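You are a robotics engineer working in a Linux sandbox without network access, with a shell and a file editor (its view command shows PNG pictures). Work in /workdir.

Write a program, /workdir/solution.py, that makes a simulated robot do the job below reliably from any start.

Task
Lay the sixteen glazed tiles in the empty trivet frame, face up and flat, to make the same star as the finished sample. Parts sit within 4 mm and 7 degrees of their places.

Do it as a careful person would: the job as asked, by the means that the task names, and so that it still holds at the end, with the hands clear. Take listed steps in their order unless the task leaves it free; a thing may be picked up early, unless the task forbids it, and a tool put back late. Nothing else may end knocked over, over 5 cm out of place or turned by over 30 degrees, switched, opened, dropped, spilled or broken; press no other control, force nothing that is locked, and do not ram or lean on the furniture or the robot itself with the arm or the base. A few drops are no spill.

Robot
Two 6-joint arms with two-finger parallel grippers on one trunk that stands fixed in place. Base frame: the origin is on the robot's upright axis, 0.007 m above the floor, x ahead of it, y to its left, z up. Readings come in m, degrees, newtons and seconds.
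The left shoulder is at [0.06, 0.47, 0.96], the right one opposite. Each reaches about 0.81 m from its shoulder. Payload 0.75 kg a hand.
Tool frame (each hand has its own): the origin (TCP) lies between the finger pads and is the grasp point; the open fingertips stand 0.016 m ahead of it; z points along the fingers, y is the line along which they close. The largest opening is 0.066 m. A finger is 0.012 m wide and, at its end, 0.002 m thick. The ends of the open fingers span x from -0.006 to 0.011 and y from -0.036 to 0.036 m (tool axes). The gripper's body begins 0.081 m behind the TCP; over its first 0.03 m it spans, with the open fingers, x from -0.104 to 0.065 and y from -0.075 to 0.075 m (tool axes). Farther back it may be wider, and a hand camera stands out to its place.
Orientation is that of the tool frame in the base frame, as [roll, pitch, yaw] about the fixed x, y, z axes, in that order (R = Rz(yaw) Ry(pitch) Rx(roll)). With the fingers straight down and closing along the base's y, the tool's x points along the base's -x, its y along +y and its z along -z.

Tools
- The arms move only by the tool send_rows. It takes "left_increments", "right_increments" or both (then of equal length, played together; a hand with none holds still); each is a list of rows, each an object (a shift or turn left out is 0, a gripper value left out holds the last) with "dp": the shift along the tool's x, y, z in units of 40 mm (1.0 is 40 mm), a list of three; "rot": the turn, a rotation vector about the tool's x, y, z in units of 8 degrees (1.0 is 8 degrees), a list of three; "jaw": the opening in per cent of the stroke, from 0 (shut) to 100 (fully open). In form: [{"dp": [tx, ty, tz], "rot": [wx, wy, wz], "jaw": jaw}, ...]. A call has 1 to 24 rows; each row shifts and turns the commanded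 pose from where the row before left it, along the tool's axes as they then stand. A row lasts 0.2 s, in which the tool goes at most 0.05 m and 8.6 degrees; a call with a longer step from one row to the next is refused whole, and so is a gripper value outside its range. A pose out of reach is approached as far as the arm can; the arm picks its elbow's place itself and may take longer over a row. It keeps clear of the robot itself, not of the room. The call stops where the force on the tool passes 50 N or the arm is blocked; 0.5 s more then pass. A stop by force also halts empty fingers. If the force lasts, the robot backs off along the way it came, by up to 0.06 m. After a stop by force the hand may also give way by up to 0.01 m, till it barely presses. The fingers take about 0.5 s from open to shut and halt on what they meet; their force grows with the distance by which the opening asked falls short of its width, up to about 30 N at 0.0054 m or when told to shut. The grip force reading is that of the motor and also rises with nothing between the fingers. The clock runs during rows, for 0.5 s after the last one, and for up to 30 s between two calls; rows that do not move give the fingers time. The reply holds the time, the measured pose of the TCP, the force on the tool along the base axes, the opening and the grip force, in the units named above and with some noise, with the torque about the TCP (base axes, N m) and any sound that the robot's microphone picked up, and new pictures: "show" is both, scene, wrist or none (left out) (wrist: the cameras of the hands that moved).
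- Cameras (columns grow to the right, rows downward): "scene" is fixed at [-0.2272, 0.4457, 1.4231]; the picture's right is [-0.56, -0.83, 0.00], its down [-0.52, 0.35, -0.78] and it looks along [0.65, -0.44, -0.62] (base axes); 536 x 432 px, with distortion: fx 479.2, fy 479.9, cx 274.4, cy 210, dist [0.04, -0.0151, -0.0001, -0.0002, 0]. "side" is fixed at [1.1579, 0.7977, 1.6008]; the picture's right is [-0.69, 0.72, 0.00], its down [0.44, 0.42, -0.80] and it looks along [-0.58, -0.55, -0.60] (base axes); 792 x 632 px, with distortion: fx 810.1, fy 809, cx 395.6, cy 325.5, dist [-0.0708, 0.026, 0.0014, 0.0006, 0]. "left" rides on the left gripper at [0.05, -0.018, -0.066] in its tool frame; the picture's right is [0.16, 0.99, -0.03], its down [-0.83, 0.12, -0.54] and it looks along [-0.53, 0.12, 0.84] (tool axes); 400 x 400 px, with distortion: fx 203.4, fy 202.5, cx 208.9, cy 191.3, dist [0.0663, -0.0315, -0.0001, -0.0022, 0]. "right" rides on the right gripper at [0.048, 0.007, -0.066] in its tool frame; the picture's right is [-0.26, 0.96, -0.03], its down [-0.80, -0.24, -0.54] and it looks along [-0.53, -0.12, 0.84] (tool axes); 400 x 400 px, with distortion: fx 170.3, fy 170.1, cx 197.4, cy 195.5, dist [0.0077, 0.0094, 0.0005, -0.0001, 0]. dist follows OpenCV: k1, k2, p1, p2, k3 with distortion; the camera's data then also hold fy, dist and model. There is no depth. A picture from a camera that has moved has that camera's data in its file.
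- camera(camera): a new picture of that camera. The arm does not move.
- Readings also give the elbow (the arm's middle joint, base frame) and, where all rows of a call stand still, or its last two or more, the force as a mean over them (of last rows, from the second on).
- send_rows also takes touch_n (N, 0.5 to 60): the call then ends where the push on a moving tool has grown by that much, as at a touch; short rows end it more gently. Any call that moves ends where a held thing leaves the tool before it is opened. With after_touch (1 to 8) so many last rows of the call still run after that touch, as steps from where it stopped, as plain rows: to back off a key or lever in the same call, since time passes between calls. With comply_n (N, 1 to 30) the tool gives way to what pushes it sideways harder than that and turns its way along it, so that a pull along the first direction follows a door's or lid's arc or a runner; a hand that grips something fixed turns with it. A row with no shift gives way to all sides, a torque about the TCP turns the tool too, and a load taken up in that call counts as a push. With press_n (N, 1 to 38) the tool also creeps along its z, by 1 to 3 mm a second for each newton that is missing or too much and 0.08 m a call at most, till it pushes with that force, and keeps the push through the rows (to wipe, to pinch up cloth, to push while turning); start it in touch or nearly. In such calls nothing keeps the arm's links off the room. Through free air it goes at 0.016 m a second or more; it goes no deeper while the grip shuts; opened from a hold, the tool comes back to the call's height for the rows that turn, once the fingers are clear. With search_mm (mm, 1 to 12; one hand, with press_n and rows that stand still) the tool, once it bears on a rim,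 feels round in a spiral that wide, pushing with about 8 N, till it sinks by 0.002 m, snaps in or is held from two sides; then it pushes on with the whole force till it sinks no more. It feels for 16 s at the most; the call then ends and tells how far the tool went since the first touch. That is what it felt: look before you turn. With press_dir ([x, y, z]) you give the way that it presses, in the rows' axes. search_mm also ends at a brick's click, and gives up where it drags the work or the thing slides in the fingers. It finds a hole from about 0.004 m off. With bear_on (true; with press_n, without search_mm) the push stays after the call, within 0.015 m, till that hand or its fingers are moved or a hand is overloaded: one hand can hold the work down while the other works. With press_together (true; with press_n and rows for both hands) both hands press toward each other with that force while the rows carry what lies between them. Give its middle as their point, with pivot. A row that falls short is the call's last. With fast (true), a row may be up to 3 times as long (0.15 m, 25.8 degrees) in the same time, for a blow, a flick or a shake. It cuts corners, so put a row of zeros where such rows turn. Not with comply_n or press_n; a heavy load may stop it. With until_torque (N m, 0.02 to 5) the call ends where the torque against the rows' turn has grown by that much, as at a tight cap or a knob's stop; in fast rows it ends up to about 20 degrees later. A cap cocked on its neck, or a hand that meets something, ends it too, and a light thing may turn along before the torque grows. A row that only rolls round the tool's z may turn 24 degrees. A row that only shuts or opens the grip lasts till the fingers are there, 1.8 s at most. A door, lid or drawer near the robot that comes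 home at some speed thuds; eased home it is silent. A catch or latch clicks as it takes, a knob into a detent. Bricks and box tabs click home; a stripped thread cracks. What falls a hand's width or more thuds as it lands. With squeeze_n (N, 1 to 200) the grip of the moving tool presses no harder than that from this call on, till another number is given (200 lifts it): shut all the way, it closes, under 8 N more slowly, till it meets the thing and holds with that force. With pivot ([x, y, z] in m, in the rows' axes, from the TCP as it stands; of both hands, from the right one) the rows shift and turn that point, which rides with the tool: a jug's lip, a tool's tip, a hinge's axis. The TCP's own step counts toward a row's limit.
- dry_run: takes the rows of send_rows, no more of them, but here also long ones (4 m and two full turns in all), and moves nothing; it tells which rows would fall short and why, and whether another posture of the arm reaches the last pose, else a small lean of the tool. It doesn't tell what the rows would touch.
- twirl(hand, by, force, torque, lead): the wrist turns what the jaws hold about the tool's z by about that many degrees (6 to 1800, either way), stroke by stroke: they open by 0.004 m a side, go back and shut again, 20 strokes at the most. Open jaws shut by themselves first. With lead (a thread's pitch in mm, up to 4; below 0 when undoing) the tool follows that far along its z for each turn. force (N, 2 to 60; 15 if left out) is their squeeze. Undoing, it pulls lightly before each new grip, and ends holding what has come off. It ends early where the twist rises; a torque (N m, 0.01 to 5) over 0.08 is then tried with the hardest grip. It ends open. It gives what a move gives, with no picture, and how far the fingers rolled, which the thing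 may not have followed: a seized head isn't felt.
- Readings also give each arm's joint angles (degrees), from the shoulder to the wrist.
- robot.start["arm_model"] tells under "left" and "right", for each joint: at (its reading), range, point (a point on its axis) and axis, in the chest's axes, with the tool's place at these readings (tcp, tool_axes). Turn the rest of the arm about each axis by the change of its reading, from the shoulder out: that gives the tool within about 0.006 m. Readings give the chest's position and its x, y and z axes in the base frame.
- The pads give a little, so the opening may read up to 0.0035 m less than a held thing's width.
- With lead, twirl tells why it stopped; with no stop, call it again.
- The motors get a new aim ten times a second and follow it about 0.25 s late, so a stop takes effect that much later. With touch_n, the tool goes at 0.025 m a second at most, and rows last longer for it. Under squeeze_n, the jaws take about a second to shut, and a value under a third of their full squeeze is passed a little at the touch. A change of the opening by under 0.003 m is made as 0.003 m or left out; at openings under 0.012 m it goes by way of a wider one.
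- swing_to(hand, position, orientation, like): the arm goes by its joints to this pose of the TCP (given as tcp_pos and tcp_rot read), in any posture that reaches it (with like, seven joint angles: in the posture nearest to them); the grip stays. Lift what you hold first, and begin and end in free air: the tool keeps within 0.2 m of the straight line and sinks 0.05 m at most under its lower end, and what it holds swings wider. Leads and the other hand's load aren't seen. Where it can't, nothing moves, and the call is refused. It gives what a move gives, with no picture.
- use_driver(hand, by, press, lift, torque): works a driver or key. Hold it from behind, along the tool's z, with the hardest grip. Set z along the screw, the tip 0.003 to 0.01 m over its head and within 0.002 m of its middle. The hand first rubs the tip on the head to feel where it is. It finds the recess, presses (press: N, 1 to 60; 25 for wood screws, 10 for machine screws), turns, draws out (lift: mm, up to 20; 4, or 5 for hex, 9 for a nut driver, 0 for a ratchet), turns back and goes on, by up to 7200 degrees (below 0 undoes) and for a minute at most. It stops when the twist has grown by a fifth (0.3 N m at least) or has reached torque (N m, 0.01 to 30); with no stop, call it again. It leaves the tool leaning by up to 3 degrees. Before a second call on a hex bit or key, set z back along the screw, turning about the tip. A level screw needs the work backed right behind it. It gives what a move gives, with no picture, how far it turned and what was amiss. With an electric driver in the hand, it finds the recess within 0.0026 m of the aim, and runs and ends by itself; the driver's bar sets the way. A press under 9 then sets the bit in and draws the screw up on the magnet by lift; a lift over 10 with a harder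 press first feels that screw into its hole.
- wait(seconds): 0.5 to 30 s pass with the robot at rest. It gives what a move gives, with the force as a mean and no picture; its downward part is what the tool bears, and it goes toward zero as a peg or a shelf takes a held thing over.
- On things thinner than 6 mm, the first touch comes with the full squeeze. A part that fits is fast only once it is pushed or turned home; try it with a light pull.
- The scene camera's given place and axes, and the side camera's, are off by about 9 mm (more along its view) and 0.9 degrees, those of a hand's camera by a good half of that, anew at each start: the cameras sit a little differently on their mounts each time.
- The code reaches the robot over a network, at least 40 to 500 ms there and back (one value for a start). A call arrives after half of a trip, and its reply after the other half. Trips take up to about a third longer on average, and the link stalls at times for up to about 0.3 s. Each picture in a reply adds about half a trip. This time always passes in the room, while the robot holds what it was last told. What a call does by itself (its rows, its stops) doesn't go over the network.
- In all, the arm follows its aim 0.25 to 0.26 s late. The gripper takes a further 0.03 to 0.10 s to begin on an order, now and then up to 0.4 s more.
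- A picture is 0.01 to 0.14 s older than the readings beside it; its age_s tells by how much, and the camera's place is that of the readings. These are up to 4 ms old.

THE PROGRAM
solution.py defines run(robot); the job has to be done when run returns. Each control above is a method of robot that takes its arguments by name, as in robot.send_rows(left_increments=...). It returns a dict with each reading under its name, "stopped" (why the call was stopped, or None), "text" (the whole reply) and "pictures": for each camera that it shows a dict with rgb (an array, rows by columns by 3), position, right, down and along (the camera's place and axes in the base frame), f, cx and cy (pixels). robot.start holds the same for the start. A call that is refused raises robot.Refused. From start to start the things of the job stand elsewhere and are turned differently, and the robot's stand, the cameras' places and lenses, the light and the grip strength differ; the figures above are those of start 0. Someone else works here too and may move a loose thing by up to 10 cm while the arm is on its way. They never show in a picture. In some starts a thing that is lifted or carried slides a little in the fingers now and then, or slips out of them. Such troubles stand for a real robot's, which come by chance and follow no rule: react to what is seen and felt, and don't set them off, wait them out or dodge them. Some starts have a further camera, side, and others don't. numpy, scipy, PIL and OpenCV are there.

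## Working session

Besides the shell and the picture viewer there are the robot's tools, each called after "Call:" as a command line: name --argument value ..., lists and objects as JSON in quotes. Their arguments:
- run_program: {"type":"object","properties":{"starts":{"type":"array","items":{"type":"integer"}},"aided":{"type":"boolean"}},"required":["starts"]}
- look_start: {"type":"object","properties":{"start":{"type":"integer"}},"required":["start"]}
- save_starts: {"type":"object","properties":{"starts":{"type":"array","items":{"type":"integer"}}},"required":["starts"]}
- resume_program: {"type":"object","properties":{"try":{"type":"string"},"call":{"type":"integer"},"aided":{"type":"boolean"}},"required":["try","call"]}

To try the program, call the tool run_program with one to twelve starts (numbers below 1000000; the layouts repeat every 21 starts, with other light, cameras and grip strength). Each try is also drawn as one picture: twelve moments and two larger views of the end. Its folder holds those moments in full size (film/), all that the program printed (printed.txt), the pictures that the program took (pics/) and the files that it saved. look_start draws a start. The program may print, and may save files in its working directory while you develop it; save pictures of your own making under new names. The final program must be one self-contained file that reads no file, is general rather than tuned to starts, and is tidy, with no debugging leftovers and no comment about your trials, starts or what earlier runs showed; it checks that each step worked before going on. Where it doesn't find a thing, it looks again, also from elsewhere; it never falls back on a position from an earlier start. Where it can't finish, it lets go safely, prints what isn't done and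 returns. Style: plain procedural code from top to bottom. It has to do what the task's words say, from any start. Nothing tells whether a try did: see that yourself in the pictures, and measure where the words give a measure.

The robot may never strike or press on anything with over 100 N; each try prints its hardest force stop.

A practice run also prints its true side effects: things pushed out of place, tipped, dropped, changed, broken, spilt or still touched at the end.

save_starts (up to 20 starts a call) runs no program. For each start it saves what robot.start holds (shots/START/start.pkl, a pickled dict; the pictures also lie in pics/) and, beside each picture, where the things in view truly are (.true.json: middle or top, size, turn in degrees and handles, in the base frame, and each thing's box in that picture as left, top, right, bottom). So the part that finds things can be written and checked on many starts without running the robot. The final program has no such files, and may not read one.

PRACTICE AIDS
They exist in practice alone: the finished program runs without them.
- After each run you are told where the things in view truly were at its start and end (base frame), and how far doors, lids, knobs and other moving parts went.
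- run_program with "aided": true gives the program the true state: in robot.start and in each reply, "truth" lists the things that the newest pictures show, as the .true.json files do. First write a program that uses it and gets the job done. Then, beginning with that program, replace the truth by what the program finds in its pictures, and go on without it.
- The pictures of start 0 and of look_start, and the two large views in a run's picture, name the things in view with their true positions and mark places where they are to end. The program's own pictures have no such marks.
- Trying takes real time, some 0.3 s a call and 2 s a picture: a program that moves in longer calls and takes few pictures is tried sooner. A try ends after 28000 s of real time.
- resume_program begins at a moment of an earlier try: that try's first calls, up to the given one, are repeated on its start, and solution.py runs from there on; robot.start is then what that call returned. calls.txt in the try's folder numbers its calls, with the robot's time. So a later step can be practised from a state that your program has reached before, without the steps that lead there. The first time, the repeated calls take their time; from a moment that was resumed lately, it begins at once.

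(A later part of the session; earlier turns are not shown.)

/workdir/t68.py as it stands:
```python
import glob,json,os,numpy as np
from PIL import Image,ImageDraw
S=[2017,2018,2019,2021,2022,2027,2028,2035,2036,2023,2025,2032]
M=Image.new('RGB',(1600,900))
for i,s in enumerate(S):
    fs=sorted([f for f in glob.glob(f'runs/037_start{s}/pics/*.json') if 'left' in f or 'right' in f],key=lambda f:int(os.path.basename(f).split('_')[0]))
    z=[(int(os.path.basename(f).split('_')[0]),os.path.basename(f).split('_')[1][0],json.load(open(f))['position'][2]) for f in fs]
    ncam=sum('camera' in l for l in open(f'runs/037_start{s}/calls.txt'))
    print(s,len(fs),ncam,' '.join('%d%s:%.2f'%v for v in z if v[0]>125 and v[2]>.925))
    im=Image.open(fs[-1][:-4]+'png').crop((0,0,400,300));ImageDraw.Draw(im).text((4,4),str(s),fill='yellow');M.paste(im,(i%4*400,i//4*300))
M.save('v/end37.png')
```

View /workdir/v/a.png

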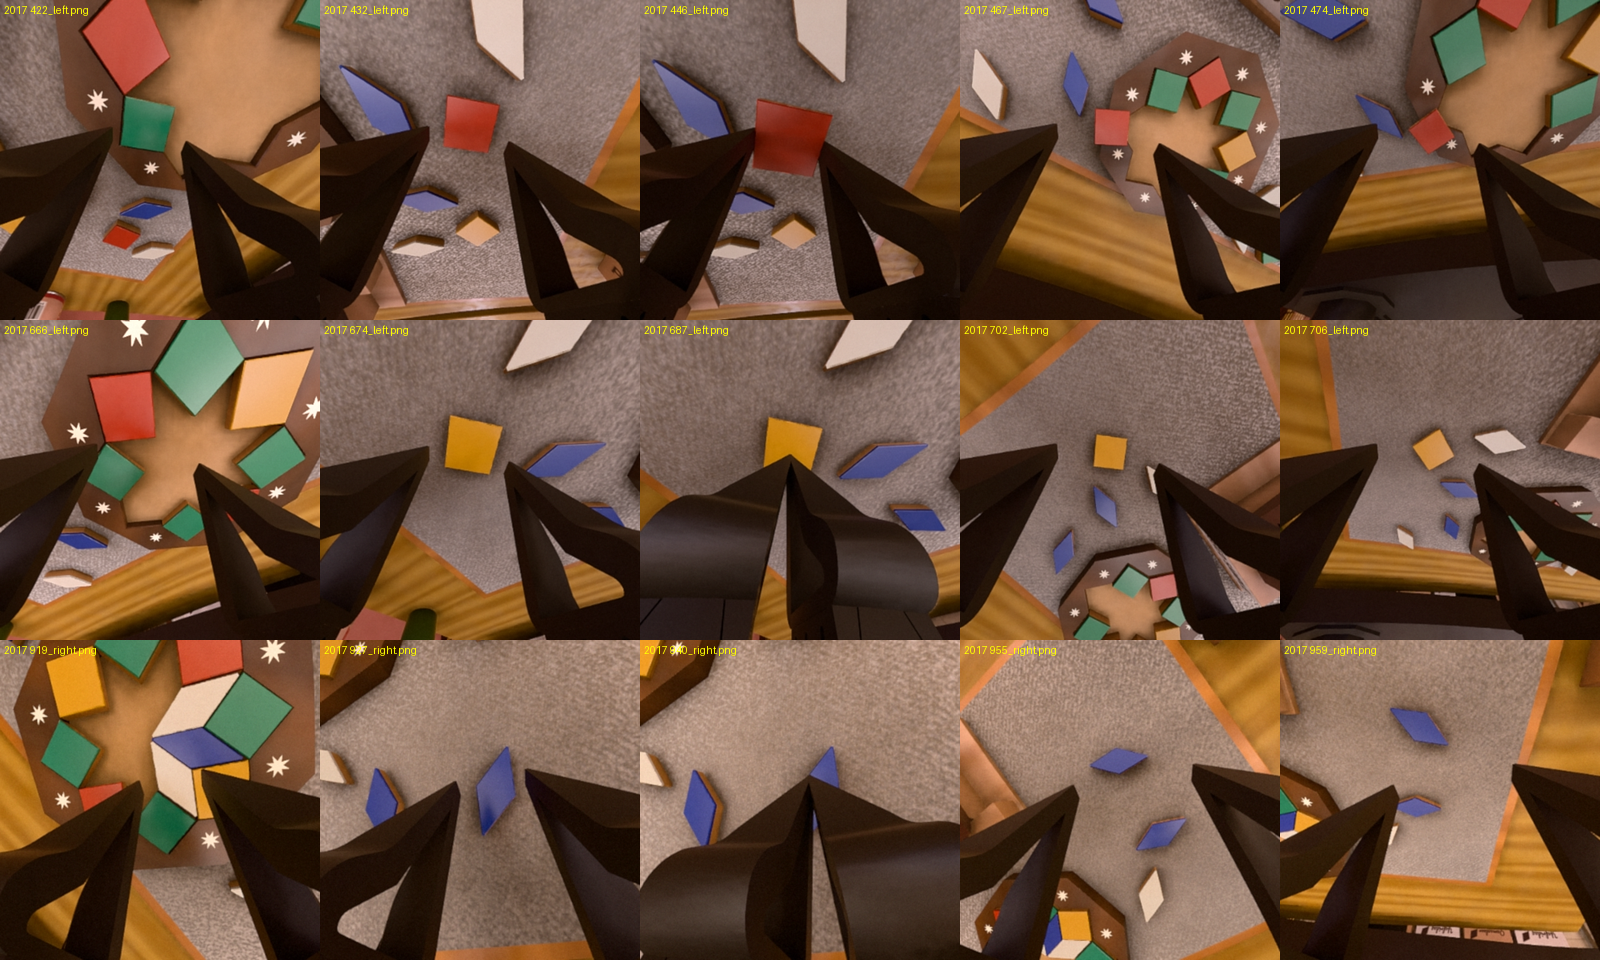

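View /workdir/v/b.png

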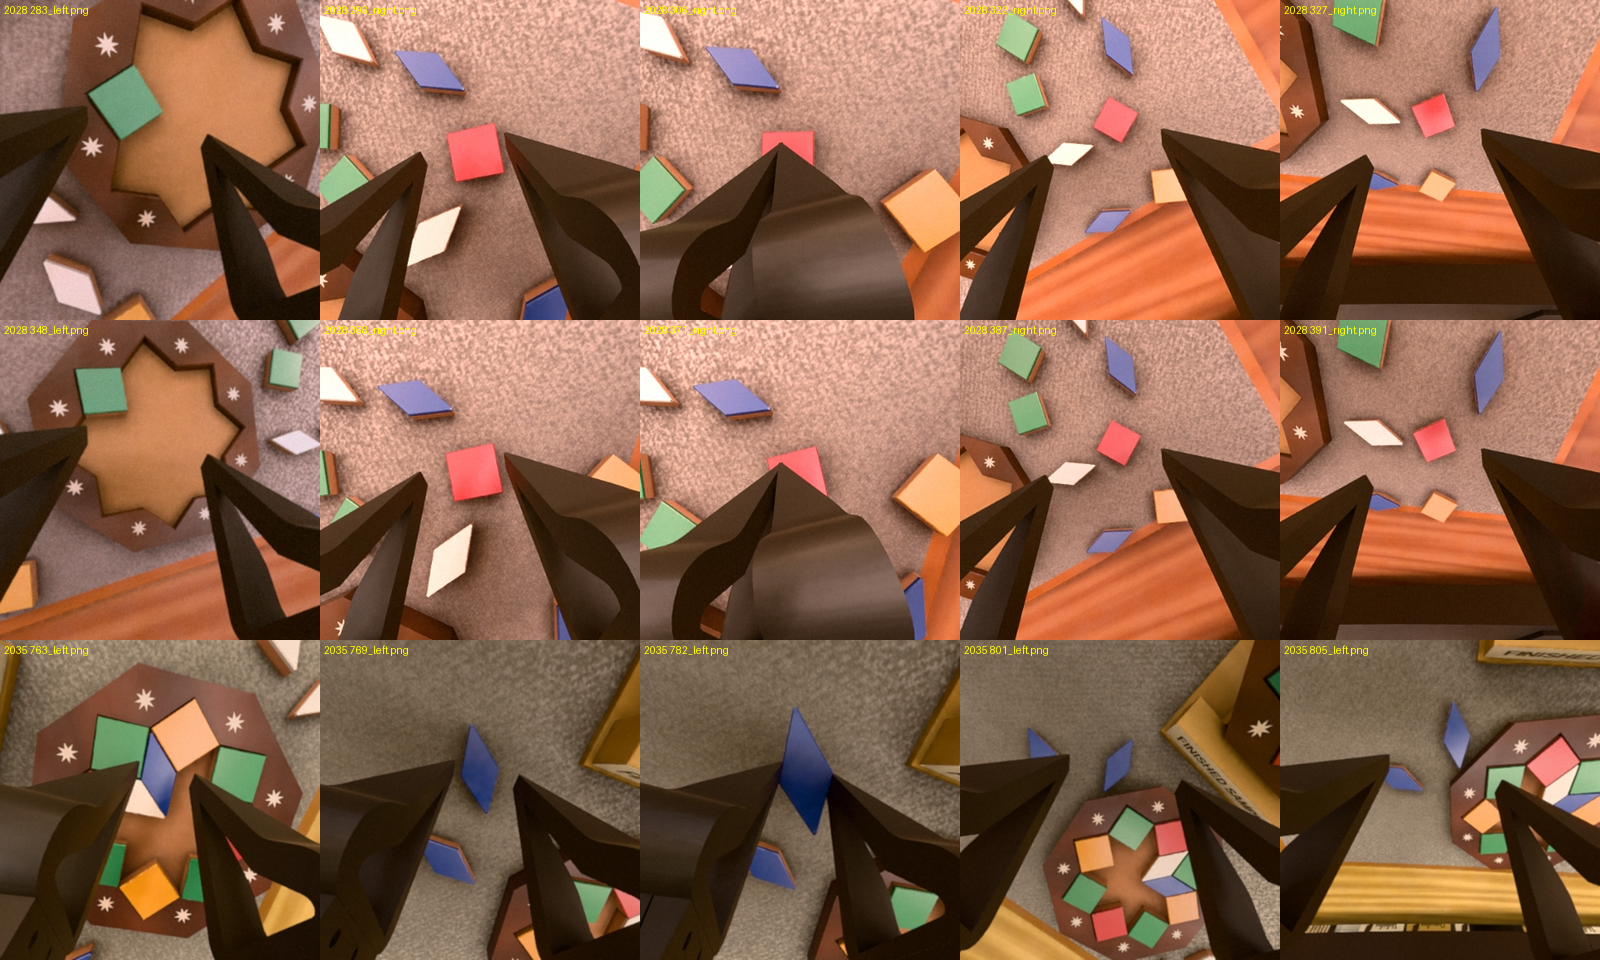

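View /workdir/v/c.png

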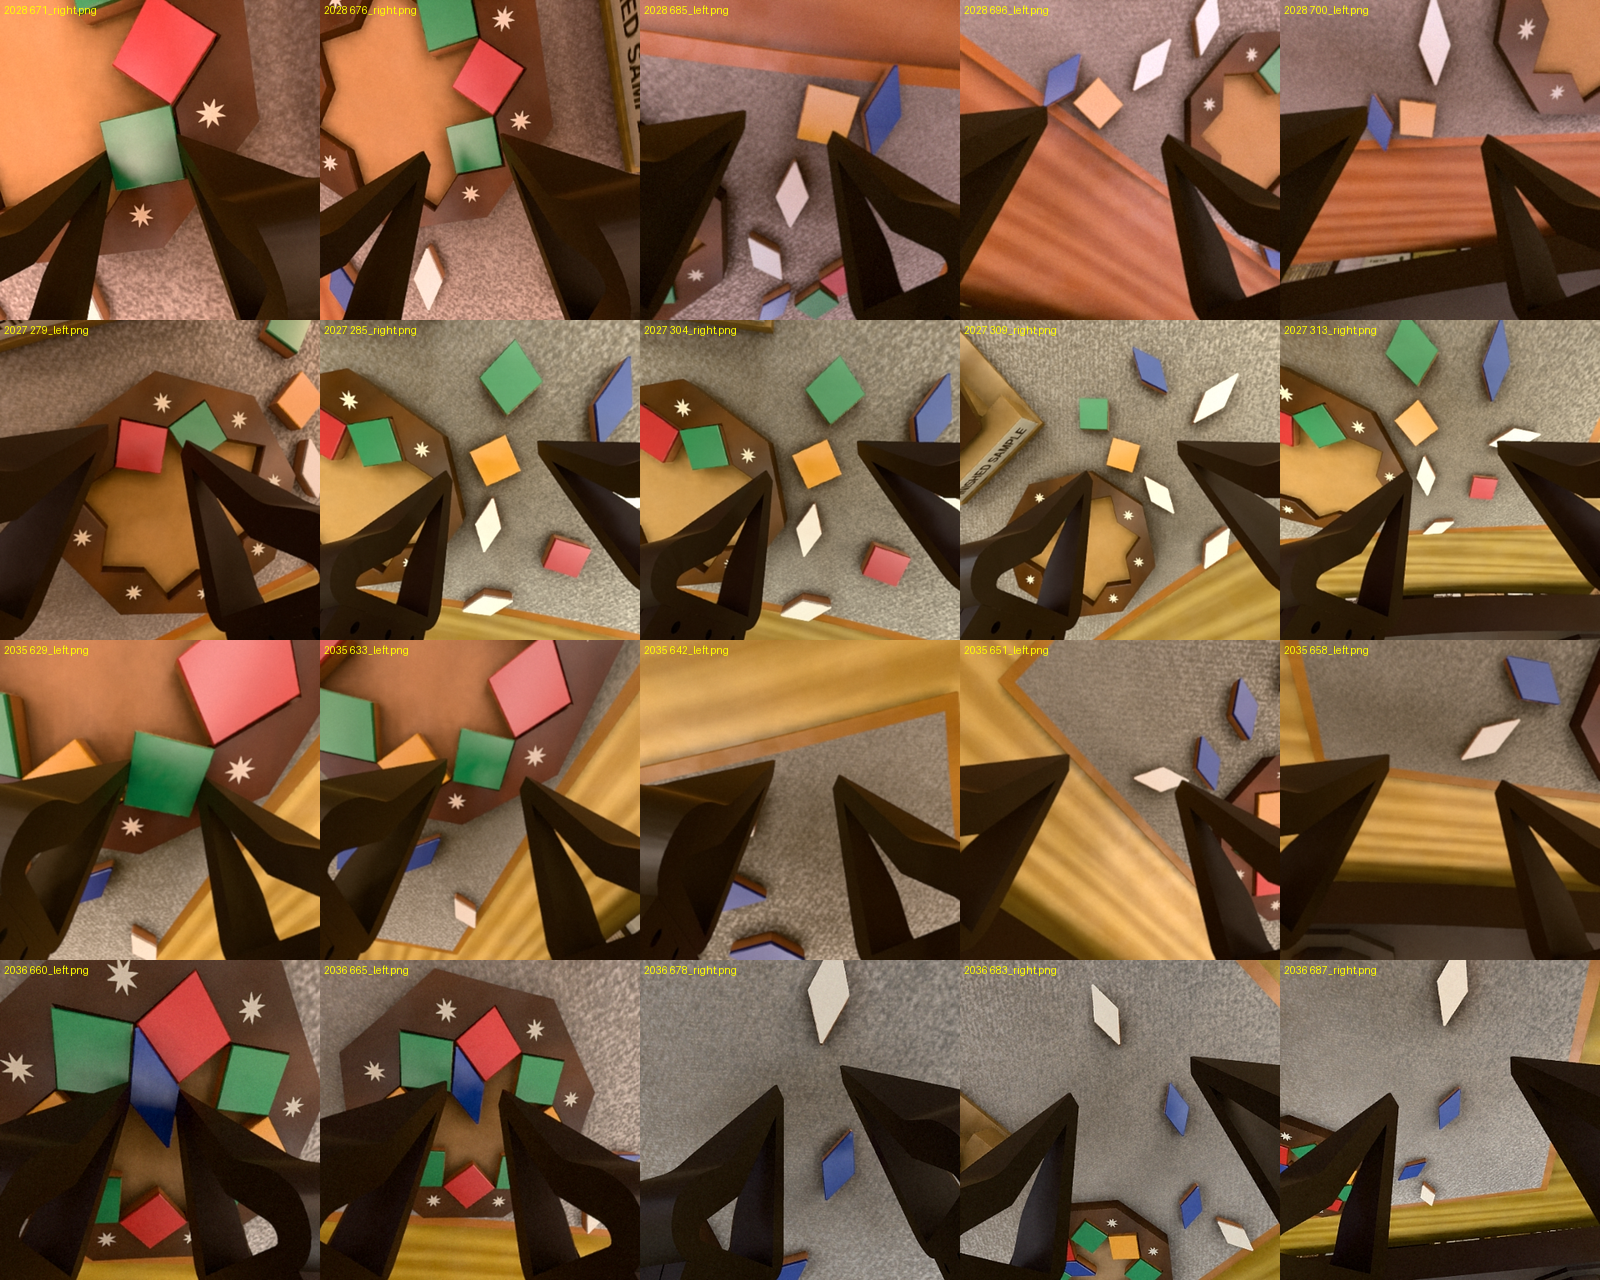

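Call:
run_program --starts '[3003,3007,3011,3013,3016,3017,3018,3020,3021,123456,500012,777001]'

```text
start 3003: the program ran to its end; ended at 1196 s after 1159 calls; force stops 0; side effects: none; picture: runs/038_start3003/film.png
truly, at the start (base frame, m): empty trivet frame middle [0.482, 0.092, 0.752], turned -60.0 degrees; green square tile middle [0.466, -0.146, 0.75], turned -53.0 degrees; red square tile middle [0.357, 0.239, 0.75], turned -15.0 degrees; green square tile middle [0.407, 0.366, 0.75], turned -129.0 degrees; yellow square tile middle [0.533, -0.065, 0.75], turned 134.0 degrees; green square tile middle [0.609, -0.058, 0.75], turned 145.0 degrees; red square tile middle [0.502, 0.377, 0.75], turned -64.0 degrees; green square tile middle [0.399, -0.181, 0.75], turned 45.0 degrees; yellow square tile middle [0.606, 0.372, 0.75], turned -39.0 degrees; blue diamond tile middle [0.428, 0.263, 0.75], turned -94.0 degrees; white diamond tile middle [0.543, -0.136, 0.75], turned -129.0 degrees; blue diamond tile middle [0.605, -0.146, 0.75], turned 77.0 degrees; white diamond tile middle [0.445, -0.081, 0.75], turned 142.0 degrees; blue diamond tile middle [0.34, 0.359, 0.75], turned 86.0 degrees; white diamond tile middle [0.577, 0.298, 0.75], turned -19.0 degrees; blue diamond tile middle [0.539, 0.257, 0.75], turned 170.0 degrees
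truly, at the end (base frame, m): empty trivet frame middle [0.482, 0.092, 0.752], turned -60.0 degrees; green square tile middle [0.524, 0.148, 0.757], turned 53.0 degrees; red square tile middle [0.413, 0.082, 0.757], turned 98.0 degrees; green square tile middle [0.427, 0.134, 0.757], turned 53.0 degrees; yellow square tile middle [0.492, 0.023, 0.757], turned 98.0 degrees; green square tile middle [0.538, 0.051, 0.757], turned 53.0 degrees; red square tile middle [0.551, 0.102, 0.757], turned -172.0 degrees; green square tile middle [0.44, 0.036, 0.757], turned 53.0 degrees; yellow square tile middle [0.472, 0.162, 0.757], turned -172.0 degrees; blue diamond tile middle [0.449, 0.073, 0.757], turned -149.0 degrees; white diamond tile middle [0.473, 0.056, 0.757], turned -105.0 degrees; blue diamond tile middle [0.515, 0.111, 0.757], turned 31.0 degrees; white diamond tile middle [0.518, 0.082, 0.757], turned 166.0 degrees; blue diamond tile middle [0.501, 0.059, 0.757], turned -60.0 degrees; white diamond tile middle [0.447, 0.101, 0.757], turned 166.0 degrees; blue diamond tile middle [0.463, 0.125, 0.757], turned 121.0 degrees
All sixteen tiles are laid.

start 3007: the program ran to its end; ended at 1099 s after 1027 calls; force stops 0; side effects: none; picture: runs/038_start3007/film.png
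truly, at the start (base frame, m): empty trivet frame middle [0.468, 0.082, 0.758], turned -60.0 degrees; green square tile middle [0.549, -0.096, 0.756], turned -15.0 degrees; red square tile middle [0.543, 0.338, 0.756], turned 118.0 degrees; green square tile middle [0.377, 0.226, 0.756], turned -136.0 degrees; yellow square tile middle [0.601, 0.329, 0.756], turned -50.0 degrees; green square tile middle [0.624, -0.07, 0.756], turned 167.0 degrees; red square tile middle [0.392, -0.213, 0.756], turned -97.0 degrees; green square tile middle [0.472, -0.196, 0.756], turned 139.0 degrees; yellow square tile middle [0.427, 0.354, 0.756], turned -112.0 degrees; blue diamond tile middle [0.466, 0.225, 0.756], turned 180.0 degrees; white diamond tile middle [0.568, -0.206, 0.756], turned 2.0 degrees; blue diamond tile middle [0.601, 0.242, 0.756], turned -52.0 degrees; white diamond tile middle [0.46, -0.115, 0.756], turned -84.0 degrees; blue diamond tile middle [0.365, 0.316, 0.756], turned 125.0 degrees; white diamond tile middle [0.631, -0.171, 0.756], turned 102.0 degrees; blue diamond tile middle [0.533, 0.283, 0.756], turned -30.0 degrees
truly, at the end (base frame, m): empty trivet frame middle [0.468, 0.082, 0.758], turned -60.0 degrees; green square tile middle [0.426, 0.026, 0.764], turned -37.0 degrees; red square tile middle [0.536, 0.092, 0.764], turned 7.0 degrees; green square tile middle [0.509, 0.137, 0.764], turned 52.0 degrees; yellow square tile middle [0.459, 0.151, 0.764], turned -172.0 degrees; green square tile middle [0.522, 0.04, 0.764], turned 143.0 degrees; red square tile middle [0.4, 0.073, 0.764], turned 7.0 degrees; green square tile middle [0.414, 0.125, 0.764], turned 143.0 degrees; yellow square tile middle [0.477, 0.015, 0.764], turned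 97.0 degrees; blue diamond tile middle [0.435, 0.063, 0.764], turned -150.0 degrees; white diamond tile middle [0.477, 0.118, 0.764], turned 75.0 degrees; blue diamond tile middle [0.486, 0.05, 0.764], turned -60.0 degrees; white diamond tile middle [0.458, 0.045, 0.764], turned -105.0 degrees; blue diamond tile middle [0.5, 0.101, 0.764], turned 29.0 degrees; white diamond tile middle [0.503, 0.073, 0.764], turned -15.0 degrees; blue diamond tile middle [0.449, 0.115, 0.764], turned -60.0 degrees
All sixteen tiles are laid.

start 3011: the program ran to its end; ended at 1585 s after 1251 calls; force stops 0; side effects: none; picture: runs/038_start3011/film.png
truly, at the start (base frame, m): empty trivet frame middle [0.502, 0.09, 0.754], turned -53.0 degrees; green square tile middle [0.461, -0.168, 0.752], turned -115.0 degrees; red square tile middle [0.609, 0.36, 0.752], turned -133.0 degrees; green square tile middle [0.542, 0.326, 0.752], turned -159.0 degrees; yellow square tile middle [0.364, 0.249, 0.752], turned -62.0 degrees; green square tile middle [0.53, -0.081, 0.752], turned 55.0 degrees; red square tile middle [0.644, -0.077, 0.752], turned -155.0 degrees; green square tile middle [0.384, -0.189, 0.752], turned 94.0 degrees; yellow square tile middle [0.462, 0.335, 0.752], turned 145.0 degrees; blue diamond tile middle [0.448, 0.261, 0.752], turned 44.0 degrees; white diamond tile middle [0.539, 0.269, 0.752], turned 130.0 degrees; blue diamond tile middle [0.37, -0.089, 0.752], turned -63.0 degrees; white diamond tile middle [0.457, -0.097, 0.752], turned 100.0 degrees; blue diamond tile middle [0.567, -0.178, 0.752], turned 118.0 degrees; white diamond tile middle [0.378, 0.346, 0.752], turned 91.0 degrees; blue diamond tile middle [0.64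, -0.197, 0.752], turned -61.0 degrees
truly, at the end (base frame, m): empty trivet frame middle [0.502, 0.09, 0.754], turned -53.0 degrees; green square tile middle [0.442, 0.125, 0.76], turned 59.0 degrees; red square tile middle [0.568, 0.107, 0.76], turned -166.0 degrees; green square tile middle [0.56, 0.054, 0.76], turned -122.0 degrees; yellow square tile middle [0.518, 0.024, 0.76], turned -166.0 degrees; green square tile middle [0.536, 0.149, 0.76], turned 149.0 degrees; red square tile middle [0.435, 0.073, 0.76], turned -165.0 degrees; green square tile middle [0.466, 0.031, 0.76], turned 149.0 degrees; yellow square tile middle [0.484, 0.157, 0.76], turned -166.0 degrees; blue diamond tile middle [0.479, 0.12, 0.76], turned 126.0 degrees; white diamond tile middle [0.465, 0.096, 0.76], turned -9.0 degrees; blue diamond tile middle [0.471, 0.067, 0.76], turned -144.0 degrees; white diamond tile middle [0.496, 0.054, 0.76], turned 81.0 degrees; blue diamond tile middle [0.524, 0.061, 0.76], turned -54.0 degrees; white diamond tile middle [0.538, 0.084, 0.76], turned -8.0 degrees; blue diamond tile middle [0.53, 0.111, 0.76], turned -143.0 degrees
All sixteen tiles are laid.

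start 3013: the program ran to its end; ended at 1240 s after 1121 calls; force stops 0; side effects: none; picture: runs/038_start3013/film.png
truly, at the start (base frame, m): empty trivet frame middle [0.498, -0.009, 0.749], turned -84.0 degrees; green square tile middle [0.512, 0.231, 0.747], turned 45.0 degrees; red square tile middle [0.459, -0.296, 0.747], turned -136.0 degrees; green square tile middle [0.438, 0.145, 0.747], turned 71.0 degrees; yellow square tile middle [0.369, -0.295, 0.747], turned -26.0 degrees; green square tile middle [0.63, -0.203, 0.747], turned 145.0 degrees; red square tile middle [0.563, -0.219, 0.747], turned -156.0 degrees; green square tile middle [0.705, 0.226, 0.747], turned -130.0 degrees; yellow square tile middle [0.625, 0.235, 0.747], turned -60.0 degrees; blue diamond tile middle [0.502, 0.17, 0.747], turned -148.0 degrees; white diamond tile middle [0.556, -0.289, 0.747], turned 120.0 degrees; blue diamond tile middle [0.386, -0.178, 0.747], turned 41.0 degrees; white diamond tile middle [0.501, -0.18, 0.747], turned 142.0 degrees; blue diamond tile middle [0.645, -0.323, 0.747], turned 140.0 degrees; white diamond tile middle [0.429, 0.267, 0.747], turned -114.0 degrees; blue diamond tile middle [0.592, 0.141, 0.747], turned 115.0 degrees
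truly, at the end (base frame, m): empty trivet frame middle [0.498, -0.009, 0.749], turned -84.0 degrees; green square tile middle [0.464, 0.052, 0.755], turned 29.0 degrees; red square tile middle [0.431, 0.011, 0.755], turned -16.0 degrees; green square tile middle [0.438, -0.042, 0.755], turned 28.0 degrees; yellow square tile middle [0.478, -0.076, 0.755], turned 74.0 degrees; green square tile middle [0.532, -0.069, 0.755], turned 119.0 degrees; red square tile middle [0.564, -0.028, 0.755], turned -106.0 degrees; green square tile middle [0.558, 0.025, 0.755], turned -151.0 degrees; yellow square tile middle [0.516, 0.059, 0.755], turned -16.0 degrees; blue diamond tile middle [0.46, -0.013, 0.755], turned -174.0 degrees; white diamond tile middle [0.474, -0.04, 0.755], turned -128.0 degrees; blue diamond tile middle [0.502, -0.046, 0.755], turned -83.0 degrees; white diamond tile middle [0.52, 0.021, 0.755], turned -128.0 degrees; blue diamond tile middle [0.535, -0.005, 0.755], turned -174.0 degrees; white diamond tile middle [0.528, -0.032, 0.755], turned -39.0 degrees; blue diamond tile middle [0.493, 0.029, 0.755], turned 97.0 degrees
All sixteen tiles are laid.

start 3016: the program ran to its end; ended at 1007 s after 1005 calls; force stops 0; side effects: none; picture: runs/038_start3016/film.png
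truly, at the start (base frame, m): empty trivet frame middle [0.473, -0.064, 0.753], turned -59.0 degrees; green square tile middle [0.52, -0.254, 0.751], turned 124.0 degrees; red square tile middle [0.496, 0.232, 0.751], turned 129.0 degrees; green square tile middle [0.441, -0.297, 0.751], turned 64.0 degrees; yellow square tile middle [0.677, 0.227, 0.751], turned -153.0 degrees; green square tile middle [0.616, 0.218, 0.751], turned -30.0 degrees; red square tile middle [0.328, -0.276, 0.751], turned -15.0 degrees; green square tile middle [0.414, 0.134, 0.751], turned -49.0 degrees; yellow square tile middle [0.608, -0.268, 0.751], turned 83.0 degrees; blue diamond tile middle [0.501, 0.154, 0.751], turned -104.0 degrees; white diamond tile middle [0.578, 0.114, 0.751], turned -166.0 degrees; blue diamond tile middle [0.685, 0.125, 0.751], turned -122.0 degrees; white diamond tile middle [0.426, -0.214, 0.751], turned -4.0 degrees; blue diamond tile middle [0.579, -0.319, 0.751], turned -87.0 degrees; white diamond tile middle [0.418, 0.241, 0.751], turned -130.0 degrees; blue diamond tile middle [0.495, -0.337, 0.751], turned 43.0 degrees
truly, at the end (base frame, m): empty trivet frame middle [0.473, -0.064, 0.753], turned -59.0 degrees; green square tile middle [0.431, -0.121, 0.759], turned 144.0 degrees; red square tile middle [0.404, -0.075, 0.759], turned 9.0 degrees; green square tile middle [0.53, -0.105, 0.759], turned -126.0 degrees; yellow square tile middle [0.462, 0.006, 0.759], turned -171.0 degrees; green square tile middle [0.514, -0.007, 0.759], turned -37.0 degrees; red square tile middle [0.542, -0.053, 0.759], turned -171.0 degrees; green square tile middle [0.416, -0.022, 0.759], turned -37.0 degrees; yellow square tile middle [0.483, -0.134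, 0.759], turned 99.0 degrees; blue diamond tile middle [0.453, -0.031, 0.759], turned -58.0 degrees; white diamond tile middle [0.436, -0.054, 0.759], turned 168.0 degrees; blue diamond tile middle [0.505, -0.045, 0.759], turned -149.0 degrees; white diamond tile middle [0.464, -0.101, 0.759], turned -104.0 degrees; blue diamond tile middle [0.492, -0.096, 0.759], turned -60.0 degrees; white diamond tile middle [0.481, -0.027, 0.759], turned -103.0 degrees; blue diamond tile middle [0.44, -0.083, 0.759], turned -149.0 degrees
All sixteen tiles are laid.

start 3017: the program ran to its end; ended at 996 s after 985 calls; force stops 0; side effects: none; picture: runs/038_start3017/film.png
truly, at the start (base frame, m): empty trivet frame middle [0.515, 0.012, 0.761], turned -82.0 degrees; green square tile middle [0.532, -0.177, 0.759], turned -98.0 degrees; red square tile middle [0.703, 0.234, 0.759], turned -105.0 degrees; green square tile middle [0.569, 0.26, 0.759], turned -66.0 degrees; yellow square tile middle [0.409, -0.253, 0.759], turned -38.0 degrees; green square tile middle [0.61, -0.174, 0.759], turned -135.0 degrees; red square tile middle [0.459, 0.19, 0.759], turned 157.0 degrees; green square tile middle [0.335, -0.238, 0.759], turned 57.0 degrees; yellow square tile middle [0.637, 0.251, 0.759], turned 130.0 degrees; blue diamond tile middle [0.37, -0.153, 0.759], turned 60.0 degrees; white diamond tile middle [0.615, 0.197, 0.759], turned -15.0 degrees; blue diamond tile middle [0.488, 0.285, 0.759], turned 156.0 degrees; white diamond tile middle [0.519, 0.186, 0.759], turned 111.0 degrees; blue diamond tile middle [0.59, -0.301, 0.759], turned 52.0 degrees; white diamond tile middle [0.458, -0.181, 0.759], turned -16.0 degrees; blue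 diamond tile middle [0.518, -0.256, 0.759], turned -94.0 degrees
truly, at the end (base frame, m): empty trivet frame middle [0.515, 0.012, 0.761], turned -82.0 degrees; green square tile middle [0.553, -0.052, 0.767], turned -150.0 degrees; red square tile middle [0.589, -0.006, 0.767], turned -103.0 degrees; green square tile middle [0.58, 0.051, 0.767], turned -150.0 degrees; yellow square tile middle [0.497, -0.06, 0.767], turned 76.0 degrees; green square tile middle [0.45, -0.026, 0.767], turned -150.0 degrees; red square tile middle [0.442, 0.03, 0.767], turned 166.0 degrees; green square tile middle [0.476, 0.076, 0.767], turned 30.0 degrees; yellow square tile middle [0.534, 0.084, 0.767], turned 165.0 degrees; blue diamond tile middle [0.475, 0.006, 0.767], turned -172.0 degrees; white diamond tile middle [0.483, 0.036, 0.767], turned -37.0 degrees; blue diamond tile middle [0.509, 0.053, 0.767], turned -81.0 degrees; white diamond tile middle [0.548, -0.013, 0.767], turned 143.0 degrees; blue diamond tile middle [0.521, -0.029, 0.767], turned 98.0 degrees; white diamond tile middle [0.54, 0.044, 0.767], turned 53.0 degrees; blue diamond tile middle [0.556, 0.018, 0.767], turned 8.0 degrees
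All sixteen tiles are laid.

start 3018: the program ran to its end; ended at 1388 s after 1194 calls; force stops 0; side effects: none; picture: runs/038_start3018/film.png
truly, at the start (base frame, m): empty trivet frame middle [0.521, 0.069, 0.757], turned -60.0 degrees; green square tile middle [0.43, -0.197, 0.755], turned 154.0 degrees; red square tile middle [0.467, 0.352, 0.755], turned 28.0 degrees; green square tile middle [0.561, 0.342, 0.755], turned -141.0 degrees; yellow square tile middle [0.393, 0.226, 0.755], turned -137.0 degrees; green square tile middle [0.577, -0.089, 0.755], turned 121.0 degrees; red square tile middle [0.529, -0.192, 0.755], turned 164.0 degrees; green square tile middle [0.619, 0.354, 0.755], turned 35.0 degrees; yellow square tile middle [0.671, -0.087, 0.755], turned -17.0 degrees; blue diamond tile middle [0.389, 0.356, 0.755], turned -93.0 degrees; white diamond tile middle [0.61, -0.185, 0.755], turned -29.0 degrees; blue diamond tile middle [0.472, 0.276, 0.755], turned 148.0 degrees; white diamond tile middle [0.519, -0.104, 0.755], turned -130.0 degrees; blue diamond tile middle [0.701, -0.148, 0.755], turned 5.0 degrees; white diamond tile middle [0.645, 0.251, 0.755], turned 71.0 degrees; blue diamond tile middle [0.585, 0.242, 0.755], turned 157.0 degrees
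truly, at the end (base frame, m): empty trivet frame middle [0.522, 0.07, 0.757], turned -60.0 degrees; green square tile middle [0.477, 0.012, 0.763], turned -128.0 degrees; red square tile middle [0.594, 0.079, 0.763], turned 97.0 degrees; green square tile middle [0.464, 0.114, 0.763], turned -127.0 degrees; yellow square tile middle [0.511, 0.143, 0.763], turned 98.0 degrees; green square tile middle [0.565, 0.127, 0.763], turned -127.0 degrees; red square tile middle [0.449, 0.061, 0.763], turned -82.0 degrees; green square tile middle [0.579, 0.025, 0.763], turned 52.0 degrees; yellow square tile middle [0.531, -0.003, 0.763], turned 97.0 degrees; blue diamond tile middle [0.555, 0.088, 0.763], turned -150.0 degrees; white diamond tile middle [0.484, 0.081, 0.763], turned -14.0 degrees; blue diamond tile middle [0.501, 0.105, 0.763], turned -60.0 degrees; white diamond tile middle [0.512, 0.031, 0.763], turned -105.0 degrees; blue diamond tile middle [0.487, 0.05, 0.763], turned 31.0 degrees; white diamond tile middle [0.559, 0.059, 0.763], turned -15.0 degrees; blue diamond tile middle [0.541, 0.036, 0.763], turned 121.0 degrees
All sixteen tiles are laid.

start 3020: the program ran to its end; ended at 1321 s after 978 calls; force stops 0; side effects: none; picture: runs/038_start3020/film.png
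truly, at the start (base frame, m): empty trivet frame middle [0.491, 0.051, 0.756], turned -82.0 degrees; green square tile middle [0.401, 0.26, 0.754], turned 75.0 degrees; red square tile middle [0.546, -0.123, 0.754], turned 71.0 degrees; green square tile middle [0.686, 0.284, 0.754], turned 104.0 degrees; yellow square tile middle [0.589, 0.305, 0.754], turned -98.0 degrees; green square tile middle [0.518, 0.299, 0.754], turned -23.0 degrees; red square tile middle [0.623, -0.149, 0.754], turned 95.0 degrees; green square tile middle [0.459, -0.219, 0.754], turned -23.0 degrees; yellow square tile middle [0.384, -0.188, 0.754], turned 38.0 degrees; blue diamond tile middle [0.422, 0.314, 0.754], turned -19.0 degrees; white diamond tile middle [0.598, 0.246, 0.754], turned -160.0 degrees; blue diamond tile middle [0.398, -0.107, 0.754], turned 43.0 degrees; white diamond tile middle [0.654, 0.204, 0.754], turned 52.0 degrees; blue diamond tile middle [0.476, -0.102, 0.754], turned -10.0 degrees; white diamond tile middle [0.511, 0.223, 0.754], turned -128.0 degrees; blue diamond tile middle [0.557, -0.202, 0.754], turned -11.0 degrees
truly, at the end (base frame, m): empty trivet frame middle [0.491, 0.051, 0.756], turned -82.0 degrees; green square tile middle [0.55, 0.087, 0.762], turned -59.0 degrees; red square tile middle [0.557, 0.035, 0.762], turned 77.0 degrees; green square tile middle [0.432, 0.017, 0.762], turned 31.0 degrees; yellow square tile middle [0.507, 0.117, 0.762], turned -103.0 degrees; green square tile middle [0.455, 0.111, 0.762], turned -58.0 degrees; red square tile middle [0.425, 0.068, 0.762], turned 166.0 degrees; green square tile middle [0.526, -0.007, 0.762], turned -59.0 degrees; yellow square tile middle [0.474, -0.015, 0.762],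 turned 165.0 degrees; blue diamond tile middle [0.485, 0.087, 0.762], turned 99.0 degrees; white diamond tile middle [0.52, 0.029, 0.762], turned 144.0 degrees; blue diamond tile middle [0.495, 0.015, 0.762], turned -82.0 degrees; white diamond tile middle [0.513, 0.081, 0.762], turned 54.0 degrees; blue diamond tile middle [0.526, 0.056, 0.762], turned 9.0 degrees; white diamond tile middle [0.461, 0.074, 0.762], turned 143.0 degrees; blue diamond tile middle [0.454, 0.046, 0.762], turned 8.0 degrees
All sixteen tiles are laid.

start 3021: the program ran to its end; ended at 970 s after 1023 calls; force stops 0; side effects: none; picture: runs/038_start3021/film.png
truly, at the start (base frame, m): empty trivet frame middle [0.468, -0.047, 0.75], turned -65.0 degrees; green square tile middle [0.673, 0.179, 0.748], turned -164.0 degrees; red square tile middle [0.341, -0.275, 0.748], turned -34.0 degrees; green square tile middle [0.507, -0.221, 0.748], turned 84.0 degrees; yellow square tile middle [0.42, -0.298, 0.748], turned -48.0 degrees; green square tile middle [0.583, -0.254, 0.748], turned 151.0 degrees; red square tile middle [0.398, 0.137, 0.748], turned 63.0 degrees; green square tile middle [0.613, 0.19, 0.748], turned 108.0 degrees; yellow square tile middle [0.496, 0.229, 0.748], turned 64.0 degrees; blue diamond tile middle [0.41, -0.235, 0.748], turned 41.0 degrees; white diamond tile middle [0.563, 0.135, 0.748], turned 28.0 degrees; blue diamond tile middle [0.654, 0.079, 0.748], turned 109.0 degrees; white diamond tile middle [0.483, 0.13, 0.748], turned -49.0 degrees; blue diamond tile middle [0.572, -0.326, 0.748], turned -17.0 degrees; white diamond tile middle [0.441, 0.222, 0.748], turned 107.0 degrees; blue diamond tile middle [0.491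, -0.298, 0.748], turned 39.0 degrees
truly, at the end (base frame, m): empty trivet frame middle [0.468, -0.047, 0.75], turned -65.0 degrees; green square tile middle [0.513, 0.003, 0.755], turned 137.0 degrees; red square tile middle [0.534, -0.043, 0.755], turned -178.0 degrees; green square tile middle [0.518, -0.091, 0.755], turned 137.0 degrees; yellow square tile middle [0.47, -0.114, 0.755], turned -177.0 degrees; green square tile middle [0.423, -0.097, 0.755], turned 138.0 degrees; red square tile middle [0.402, -0.049, 0.755], turned -88.0 degrees; green square tile middle [0.419, -0.002, 0.755], turned 138.0 degrees; yellow square tile middle [0.466, 0.02, 0.755], turned 3.0 degrees; blue diamond tile middle [0.485, -0.08, 0.755], turned -65.0 degrees; white diamond tile middle [0.501, -0.058, 0.755], turned -20.0 degrees; blue diamond tile middle [0.452, -0.015, 0.755], turned -64.0 degrees; white diamond tile middle [0.434, -0.035, 0.755], turned 160.0 degrees; blue diamond tile middle [0.501, -0.03, 0.755], turned 25.0 degrees; white diamond tile middle [0.48, -0.013, 0.755], turned -110.0 degrees; blue diamond tile middle [0.435, -0.062, 0.755], turned -154.0 degrees
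All sixteen tiles are laid.

start 123456: the program ran to its end; ended at 1123 s after 968 calls; force stops 0; side effects: none; picture: runs/038_start123456/film.png
truly, at the start (base frame, m): empty trivet frame middle [0.468, -0.047, 0.75], turned -65.0 degrees; green square tile middle [0.673, 0.179, 0.748], turned -164.0 degrees; red square tile middle [0.341, -0.275, 0.748], turned -34.0 degrees; green square tile middle [0.507, -0.221, 0.748], turned 84.0 degrees; yellow square tile middle [0.42, -0.298, 0.748], turned -48.0 degrees; green square tile middle [0.583, -0.254, 0.748], turned 151.0 degrees; red square tile middle [0.398, 0.137, 0.748], turned 63.0 degrees; green square tile middle [0.613, 0.19, 0.748], turned 108.0 degrees; yellow square tile middle [0.496, 0.229, 0.748], turned 64.0 degrees; blue diamond tile middle [0.41, -0.235, 0.748], turned 41.0 degrees; white diamond tile middle [0.563, 0.135, 0.748], turned 28.0 degrees; blue diamond tile middle [0.654, 0.079, 0.748], turned 109.0 degrees; white diamond tile middle [0.483, 0.13, 0.748], turned -49.0 degrees; blue diamond tile middle [0.572, -0.326, 0.748], turned -17.0 degrees; white diamond tile middle [0.441, 0.222, 0.748], turned 107.0 degrees; blue diamond tile middle [0.491, -0.298, 0.748], turned 39.0 degrees
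truly, at the end (base frame, m): empty trivet frame middle [0.468, -0.047, 0.75], turned -65.0 degrees; green square tile middle [0.514, 0.004, 0.755], turned 138.0 degrees; red square tile middle [0.535, -0.043, 0.755], turned -177.0 degrees; green square tile middle [0.517, -0.092, 0.755], turned 138.0 degrees; yellow square tile middle [0.471, -0.113, 0.755], turned -177.0 degrees; green square tile middle [0.423, -0.097, 0.755], turned 138.0 degrees; red square tile middle [0.402, -0.05, 0.755], turned -88.0 degrees; green square tile middle [0.419, -0.001, 0.755], turned 138.0 degrees; yellow square tile middle [0.465, 0.02, 0.755], turned 3.0 degrees; blue diamond tile middle [0.484, -0.079, 0.755], turned -65.0 degrees; white diamond tile middle [0.502, -0.059, 0.755], turned -19.0 degrees; blue diamond tile middle [0.453, -0.014, 0.755], turned 115.0 degrees; white diamond tile middle [0.434, -0.035, 0.755], turned 160.0 degrees; blue diamond tile middle [0.5, -0.03, 0.755], turned 25.0 degrees; white diamond tile middle [0.48, -0.012, 0.755], turned -110.0 degrees; blue diamond tile middle [0.435, -0.062, 0.755], turned -155.0 degrees
All sixteen tiles are laid.

start 500012: the program ran to its end; ended at 1176 s after 1018 calls; force stops 0; side effects: none; picture: runs/038_start500012/film.png
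truly, at the start (base frame, m): empty trivet frame middle [0.511, -0.013, 0.757], turned -71.0 degrees; green square tile middle [0.6, -0.164, 0.754], turned -156.0 degrees; red square tile middle [0.668, 0.301, 0.754], turned 173.0 degrees; green square tile middle [0.421, 0.192, 0.754], turned -53.0 degrees; yellow square tile middle [0.485, 0.256, 0.754], turned -38.0 degrees; green square tile middle [0.416, -0.284, 0.754], turned -89.0 degrees; red square tile middle [0.485, -0.254, 0.754], turned -30.0 degrees; green square tile middle [0.584, 0.28, 0.754], turned 133.0 degrees; yellow square tile middle [0.662, -0.2, 0.754], turned 45.0 degrees; blue diamond tile middle [0.506, 0.172, 0.754], turned 72.0 degrees; white diamond tile middle [0.571, -0.254, 0.754], turned -120.0 degrees; blue diamond tile middle [0.681, 0.17, 0.754], turned -102.0 degrees; white diamond tile middle [0.649, -0.268, 0.754], turned 117.0 degrees; blue diamond tile middle [0.519, -0.187, 0.754], turned -170.0 degrees; white diamond tile middle [0.402, 0.288, 0.754], turned -135.0 degrees; blue diamond tile middle [0.4, -0.177, 0.754], turned 13.0 degrees
truly, at the end (base frame, m): empty trivet frame middle [0.511, -0.013, 0.757], turned -71.0 degrees; green square tile middle [0.454, -0.063, 0.763], turned -138.0 degrees; red square tile middle [0.585, -0.017, 0.763], turned 177.0 degrees; green square tile middle [0.566, 0.037, 0.763], turned -48.0 degrees; yellow square tile middle [0.515, 0.062, 0.763], turned -3.0 degrees; green square tile middle [0.56, -0.07, 0.763], turned -48.0 degrees; red square tile middle [0.435, -0.009, 0.763], turned 87.0 degrees; green square tile middle [0.461, 0.043, 0.763], turned 132.0 degrees; yellow square tile middle [0.506, -0.088, 0.763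], turned -4.0 degrees; blue diamond tile middle [0.548, 0.0, 0.763], turned 19.0 degrees; white diamond tile middle [0.493, -0.049, 0.763], turned -117.0 degrees; blue diamond tile middle [0.497, 0.026, 0.763], turned -71.0 degrees; white diamond tile middle [0.547, -0.03, 0.763], turned 154.0 degrees; blue diamond tile middle [0.473, -0.025, 0.763], turned -161.0 degrees; white diamond tile middle [0.474, 0.006, 0.763], turned 155.0 degrees; blue diamond tile middle [0.524, -0.052, 0.763], turned -71.0 degrees
All sixteen tiles are laid.

start 777001: the program ran to its end; ended at 1348 s after 1074 calls; force stops 0; side effects: none; picture: runs/038_start777001/film.png
truly, at the start (base frame, m): empty trivet frame middle [0.469, 0.09, 0.755], turned -52.0 degrees; green square tile middle [0.536, -0.074, 0.753], turned -146.0 degrees; red square tile middle [0.374, 0.242, 0.753], turned 9.0 degrees; green square tile middle [0.542, 0.367, 0.753], turned -51.0 degrees; yellow square tile middle [0.611, 0.343, 0.753], turned 180.0 degrees; green square tile middle [0.608, -0.096, 0.753], turned 24.0 degrees; red square tile middle [0.466, 0.334, 0.753], turned 35.0 degrees; green square tile middle [0.379, -0.164, 0.753], turned -6.0 degrees; yellow square tile middle [0.471, -0.168, 0.753], turned -3.0 degrees; blue diamond tile middle [0.456, 0.265, 0.753], turned -147.0 degrees; white diamond tile middle [0.642, 0.255, 0.753], turned -88.0 degrees; blue diamond tile middle [0.553, 0.281, 0.753], turned -100.0 degrees; white diamond tile middle [0.466, -0.1, 0.753], turned 136.0 degrees; blue diamond tile middle [0.53, -0.159, 0.753], turned 90.0 degrees; white diamond tile middle [0.4, 0.353, 0.753], turned -146.0 degrees; blue diamond tile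 middle [0.636, -0.169, 0.753], turned 62.0 degrees
truly, at the end (base frame, m): empty trivet frame middle [0.469, 0.09, 0.755], turned -52.0 degrees; green square tile middle [0.535, 0.051, 0.761], turned -120.0 degrees; red square tile middle [0.543, 0.109, 0.761], turned -164.0 degrees; green square tile middle [0.507, 0.157, 0.761], turned -29.0 degrees; yellow square tile middle [0.448, 0.163, 0.761], turned 106.0 degrees; green square tile middle [0.431, 0.023, 0.761], turned 60.0 degrees; red square tile middle [0.395, 0.07, 0.761], turned 105.0 degrees; green square tile middle [0.403, 0.128, 0.761], turned 60.0 degrees; yellow square tile middle [0.488, 0.015, 0.761], turned -74.0 degrees; blue diamond tile middle [0.444, 0.122, 0.761], turned -51.0 degrees; white diamond tile middle [0.475, 0.131, 0.761], turned -96.0 degrees; blue diamond tile middle [0.493, 0.057, 0.761], turned -53.0 degrees; white diamond tile middle [0.427, 0.095, 0.761], turned 172.0 degrees; blue diamond tile middle [0.435, 0.063, 0.761], turned 37.0 degrees; white diamond tile middle [0.51, 0.084, 0.761], turned 174.0 degrees; blue diamond tile middle [0.502, 0.114, 0.761], turned 39.0 degrees
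All sixteen tiles are laid.
```

```bash
cd /workdir && python3 - <<'E'
import re
s=open('t67.py').read()
D='''D={
3003:"482 92 -60;524 148 53;413 82 98;427 134 53;492 23 98;538 51 53;551 102 -172;440 36 53;472 162 -172;449 73 -149;473 56 -105;515 111 31;518 82 166;501 59 -60;447 101 166;463 125 121",
3007:"468 82 -60;426 26 -37;536 92 7;509 137 52;459 151 -172;522 40 143;400 73 7;414 125 143;477 15 97;435 63 -150;477 118 75;486 50 -60;458 45 -105;500 101 29;503 73 -15;449 115 -60",
3011:"502 90 -53;442 125 59;568 107 -166;560 54 -122;518 24 -166;536 149 149;435 73 -165;466 31 149;484 157 -166;479 120 126;465 96 -9;471 67 -144;496 54 81;524 61 -54;538 84 -8;530 111 -143",
3013:"498 -9 -84;464 52 29;431 11 -16;438 -42 28;478 -76 74;532 -69 119;564 -28 -106;558 25 -151;516 59 -16;460 -13 -174;474 -40 -128;502 -46 -83;520 21 -128;535 -5 -174;528 -32 -39;493 29 97",
3016:"473 -64 -59;431 -121 144;404 -75 9;530 -105 -126;462 6 -171;514 -7 -37;542 -53 -171;416 -22 -37;483 -134 99;453 -31 -58;436 -54 168;505 -45 -149;464 -101 -104;492 -96 -60;481 -27 -103;440 -83 -149",
3017:"515 12 -82;553 -52 -150;589 -6 -103;580 51 -150;497 -60 76;450 -26 -150;442 30 166;476 76 30;534 84 165;475 6 -172;483 36 -37;509 53 -81;548 -13 143;521 -29 98;540 44 53;556 18 8",
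3018:"522 70 -60;477 12 -128;594 79 97;464 114 -127;511 143 98;565 127 -127;449 61 -82;579 25 52;531 -3 97;555 88 -150;484 81 -14;501 105 -60;512 31 -105;487 50 31;559 59 -15;541 36 121",
3020:"491 51 -82;550 87 -59;557 35 77;432 17 31;507 117 -103;455 111 -58;425 68 166;526 -7 -59;474 -15 165;485 87 99;520 29 144;495 15 -82;513 81 54;526 56 9;461 74 143;454 46 8",
3021:"468 -47 -65;513 3 137;534 -43 -178;518 -91 137;470 -114 -177;423 -97 138;402 -49 -88;419 -2 138;466 20 3;485 -80 -65;501 -58 -20;452 -15 -64;434 -35 160;501 -30 25;480 -13 -110;435 -62 -154",
123456:"468 -47 -65;514 4 138;535 -43 -177;517 -92 138;471 -113 -177;423 -97 138;402 -50 -88;419 -1 138;465 20 3;484 -79 -65;502 -59 -19;453 -14 115;434 -35 160;500 -30 25;480 -12 -110;435 -62 -155",
500012:"511 -13 -71;454 -63 -138;585 -17 177;566 37 -48;515 62 -3;560 -70 -48;435 -9 87;461 43 132;506 -88 -4;548 0 19;493 -49 -117;497 26 -71;547 -30 154;473 -25 -161;474 6 155;524 -52 -71",
777001:"469 90 -52;535 51 -120;543 109 -164;507 157 -29;448 163 106;431 23 60;395 70 105;403 128 60;488 15 -74;444 122 -51;475 131 -96;493 57 -53;427 95 172;435 63 37;510 84 174;502 114 39"}
'''
exec(re.sub(r'D=\{.*?\}\n',lambda m:D,s,flags=re.S))
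s=open('t68.py').read().replace('037','038').replace('end37','end38')
exec(re.sub(r'S=\[.*?\]','S=[3003,3007,3011,3013,3016,3017,3018,3020,3021,123456,500012,777001]',s,count=1).replace('v[0]>125','v[0]>165'))
E
cmp solution.py runs/038_start3003/solution.py && echo same
```

```text
3003 scale 0.99 max shift 1.7 mm max turn 1.0 bgwrbg.ybgwrbgwy
3007 scale 0.97 max shift 1.4 mm max turn 1.0 bgwrbgwybg.rbgwy
3011 scale 0.97 max shift 2.2 mm max turn 1.5 bgwrbg.ybgwrbgwy
3013 scale 0.98 max shift 2.3 mm max turn 1.0 bgwrbgwybg.rbgwy
3016 scale 1.00 max shift 1.2 mm max turn 2.0 bg.rbgwybgwrbgwy
3017 scale 1.06 max shift 1.5 mm max turn 1.5 bgwrbgwybgwrbg.y
3018 scale 1.03 max shift 2.1 mm max turn 1.0 bgwrbg.ybgwrbgwy
3020 scale 0.97 max shift 1.7 mm max turn 1.5 bgwrbgwybgwrbg.y
3021 scale 0.94 max shift 1.8 mm max turn 1.0 bgwrbgwybgwrbg.y
123456 scale 0.95 max shift 1.9 mm max turn 1.0 bgwrbgwybgwrbg.y
500012 scale 1.06 max shift 1.5 mm max turn 1.0 bgwrbg.ybgwrbgwy
777001 scale 1.08 max shift 2.0 mm max turn 1.0 bgwrbgwybgwrbg.y
3003 125 123 1207l:1.10 1212l:0.94 1217l:0.97
3007 123 121 801l:0.96 808l:0.96 818l:0.95 1074l:1.10 1079l:0.93 1084l:0.96
3011 130 128 1303l:1.10 1308l:0.94 1314l:0.96
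3013 125 123 211r:0.96 216r:0.95 227r:0.95 1170l:1.10 1175l:0.94 1180l:0.96
3016 116 114 1055l:1.11 1060l:0.94
3017 117 115 1030l:1.10 1035l:0.93 1040l:0.96
3018 124 122 1040r:0.93 1087r:0.93 1245l:1.10 1251l:0.94 1256l:0.96
3020 118 116 170r:0.96 175r:0.96 182r:0.95 1033l:1.11 1038l:0.95
3021 118 116 1072l:1.10 1077l:0.93
123456 117 115 1015l:1.10 1020l:0.93 1025l:0.96
500012 118 116 1060l:1.10 1065l:0.94 1070l:0.96 1076r:0.93
777001 121 119 214r:0.95 218r:0.95 229r:0.94 1123l:1.10 1129l:0.93 1134l:0.96
same
```

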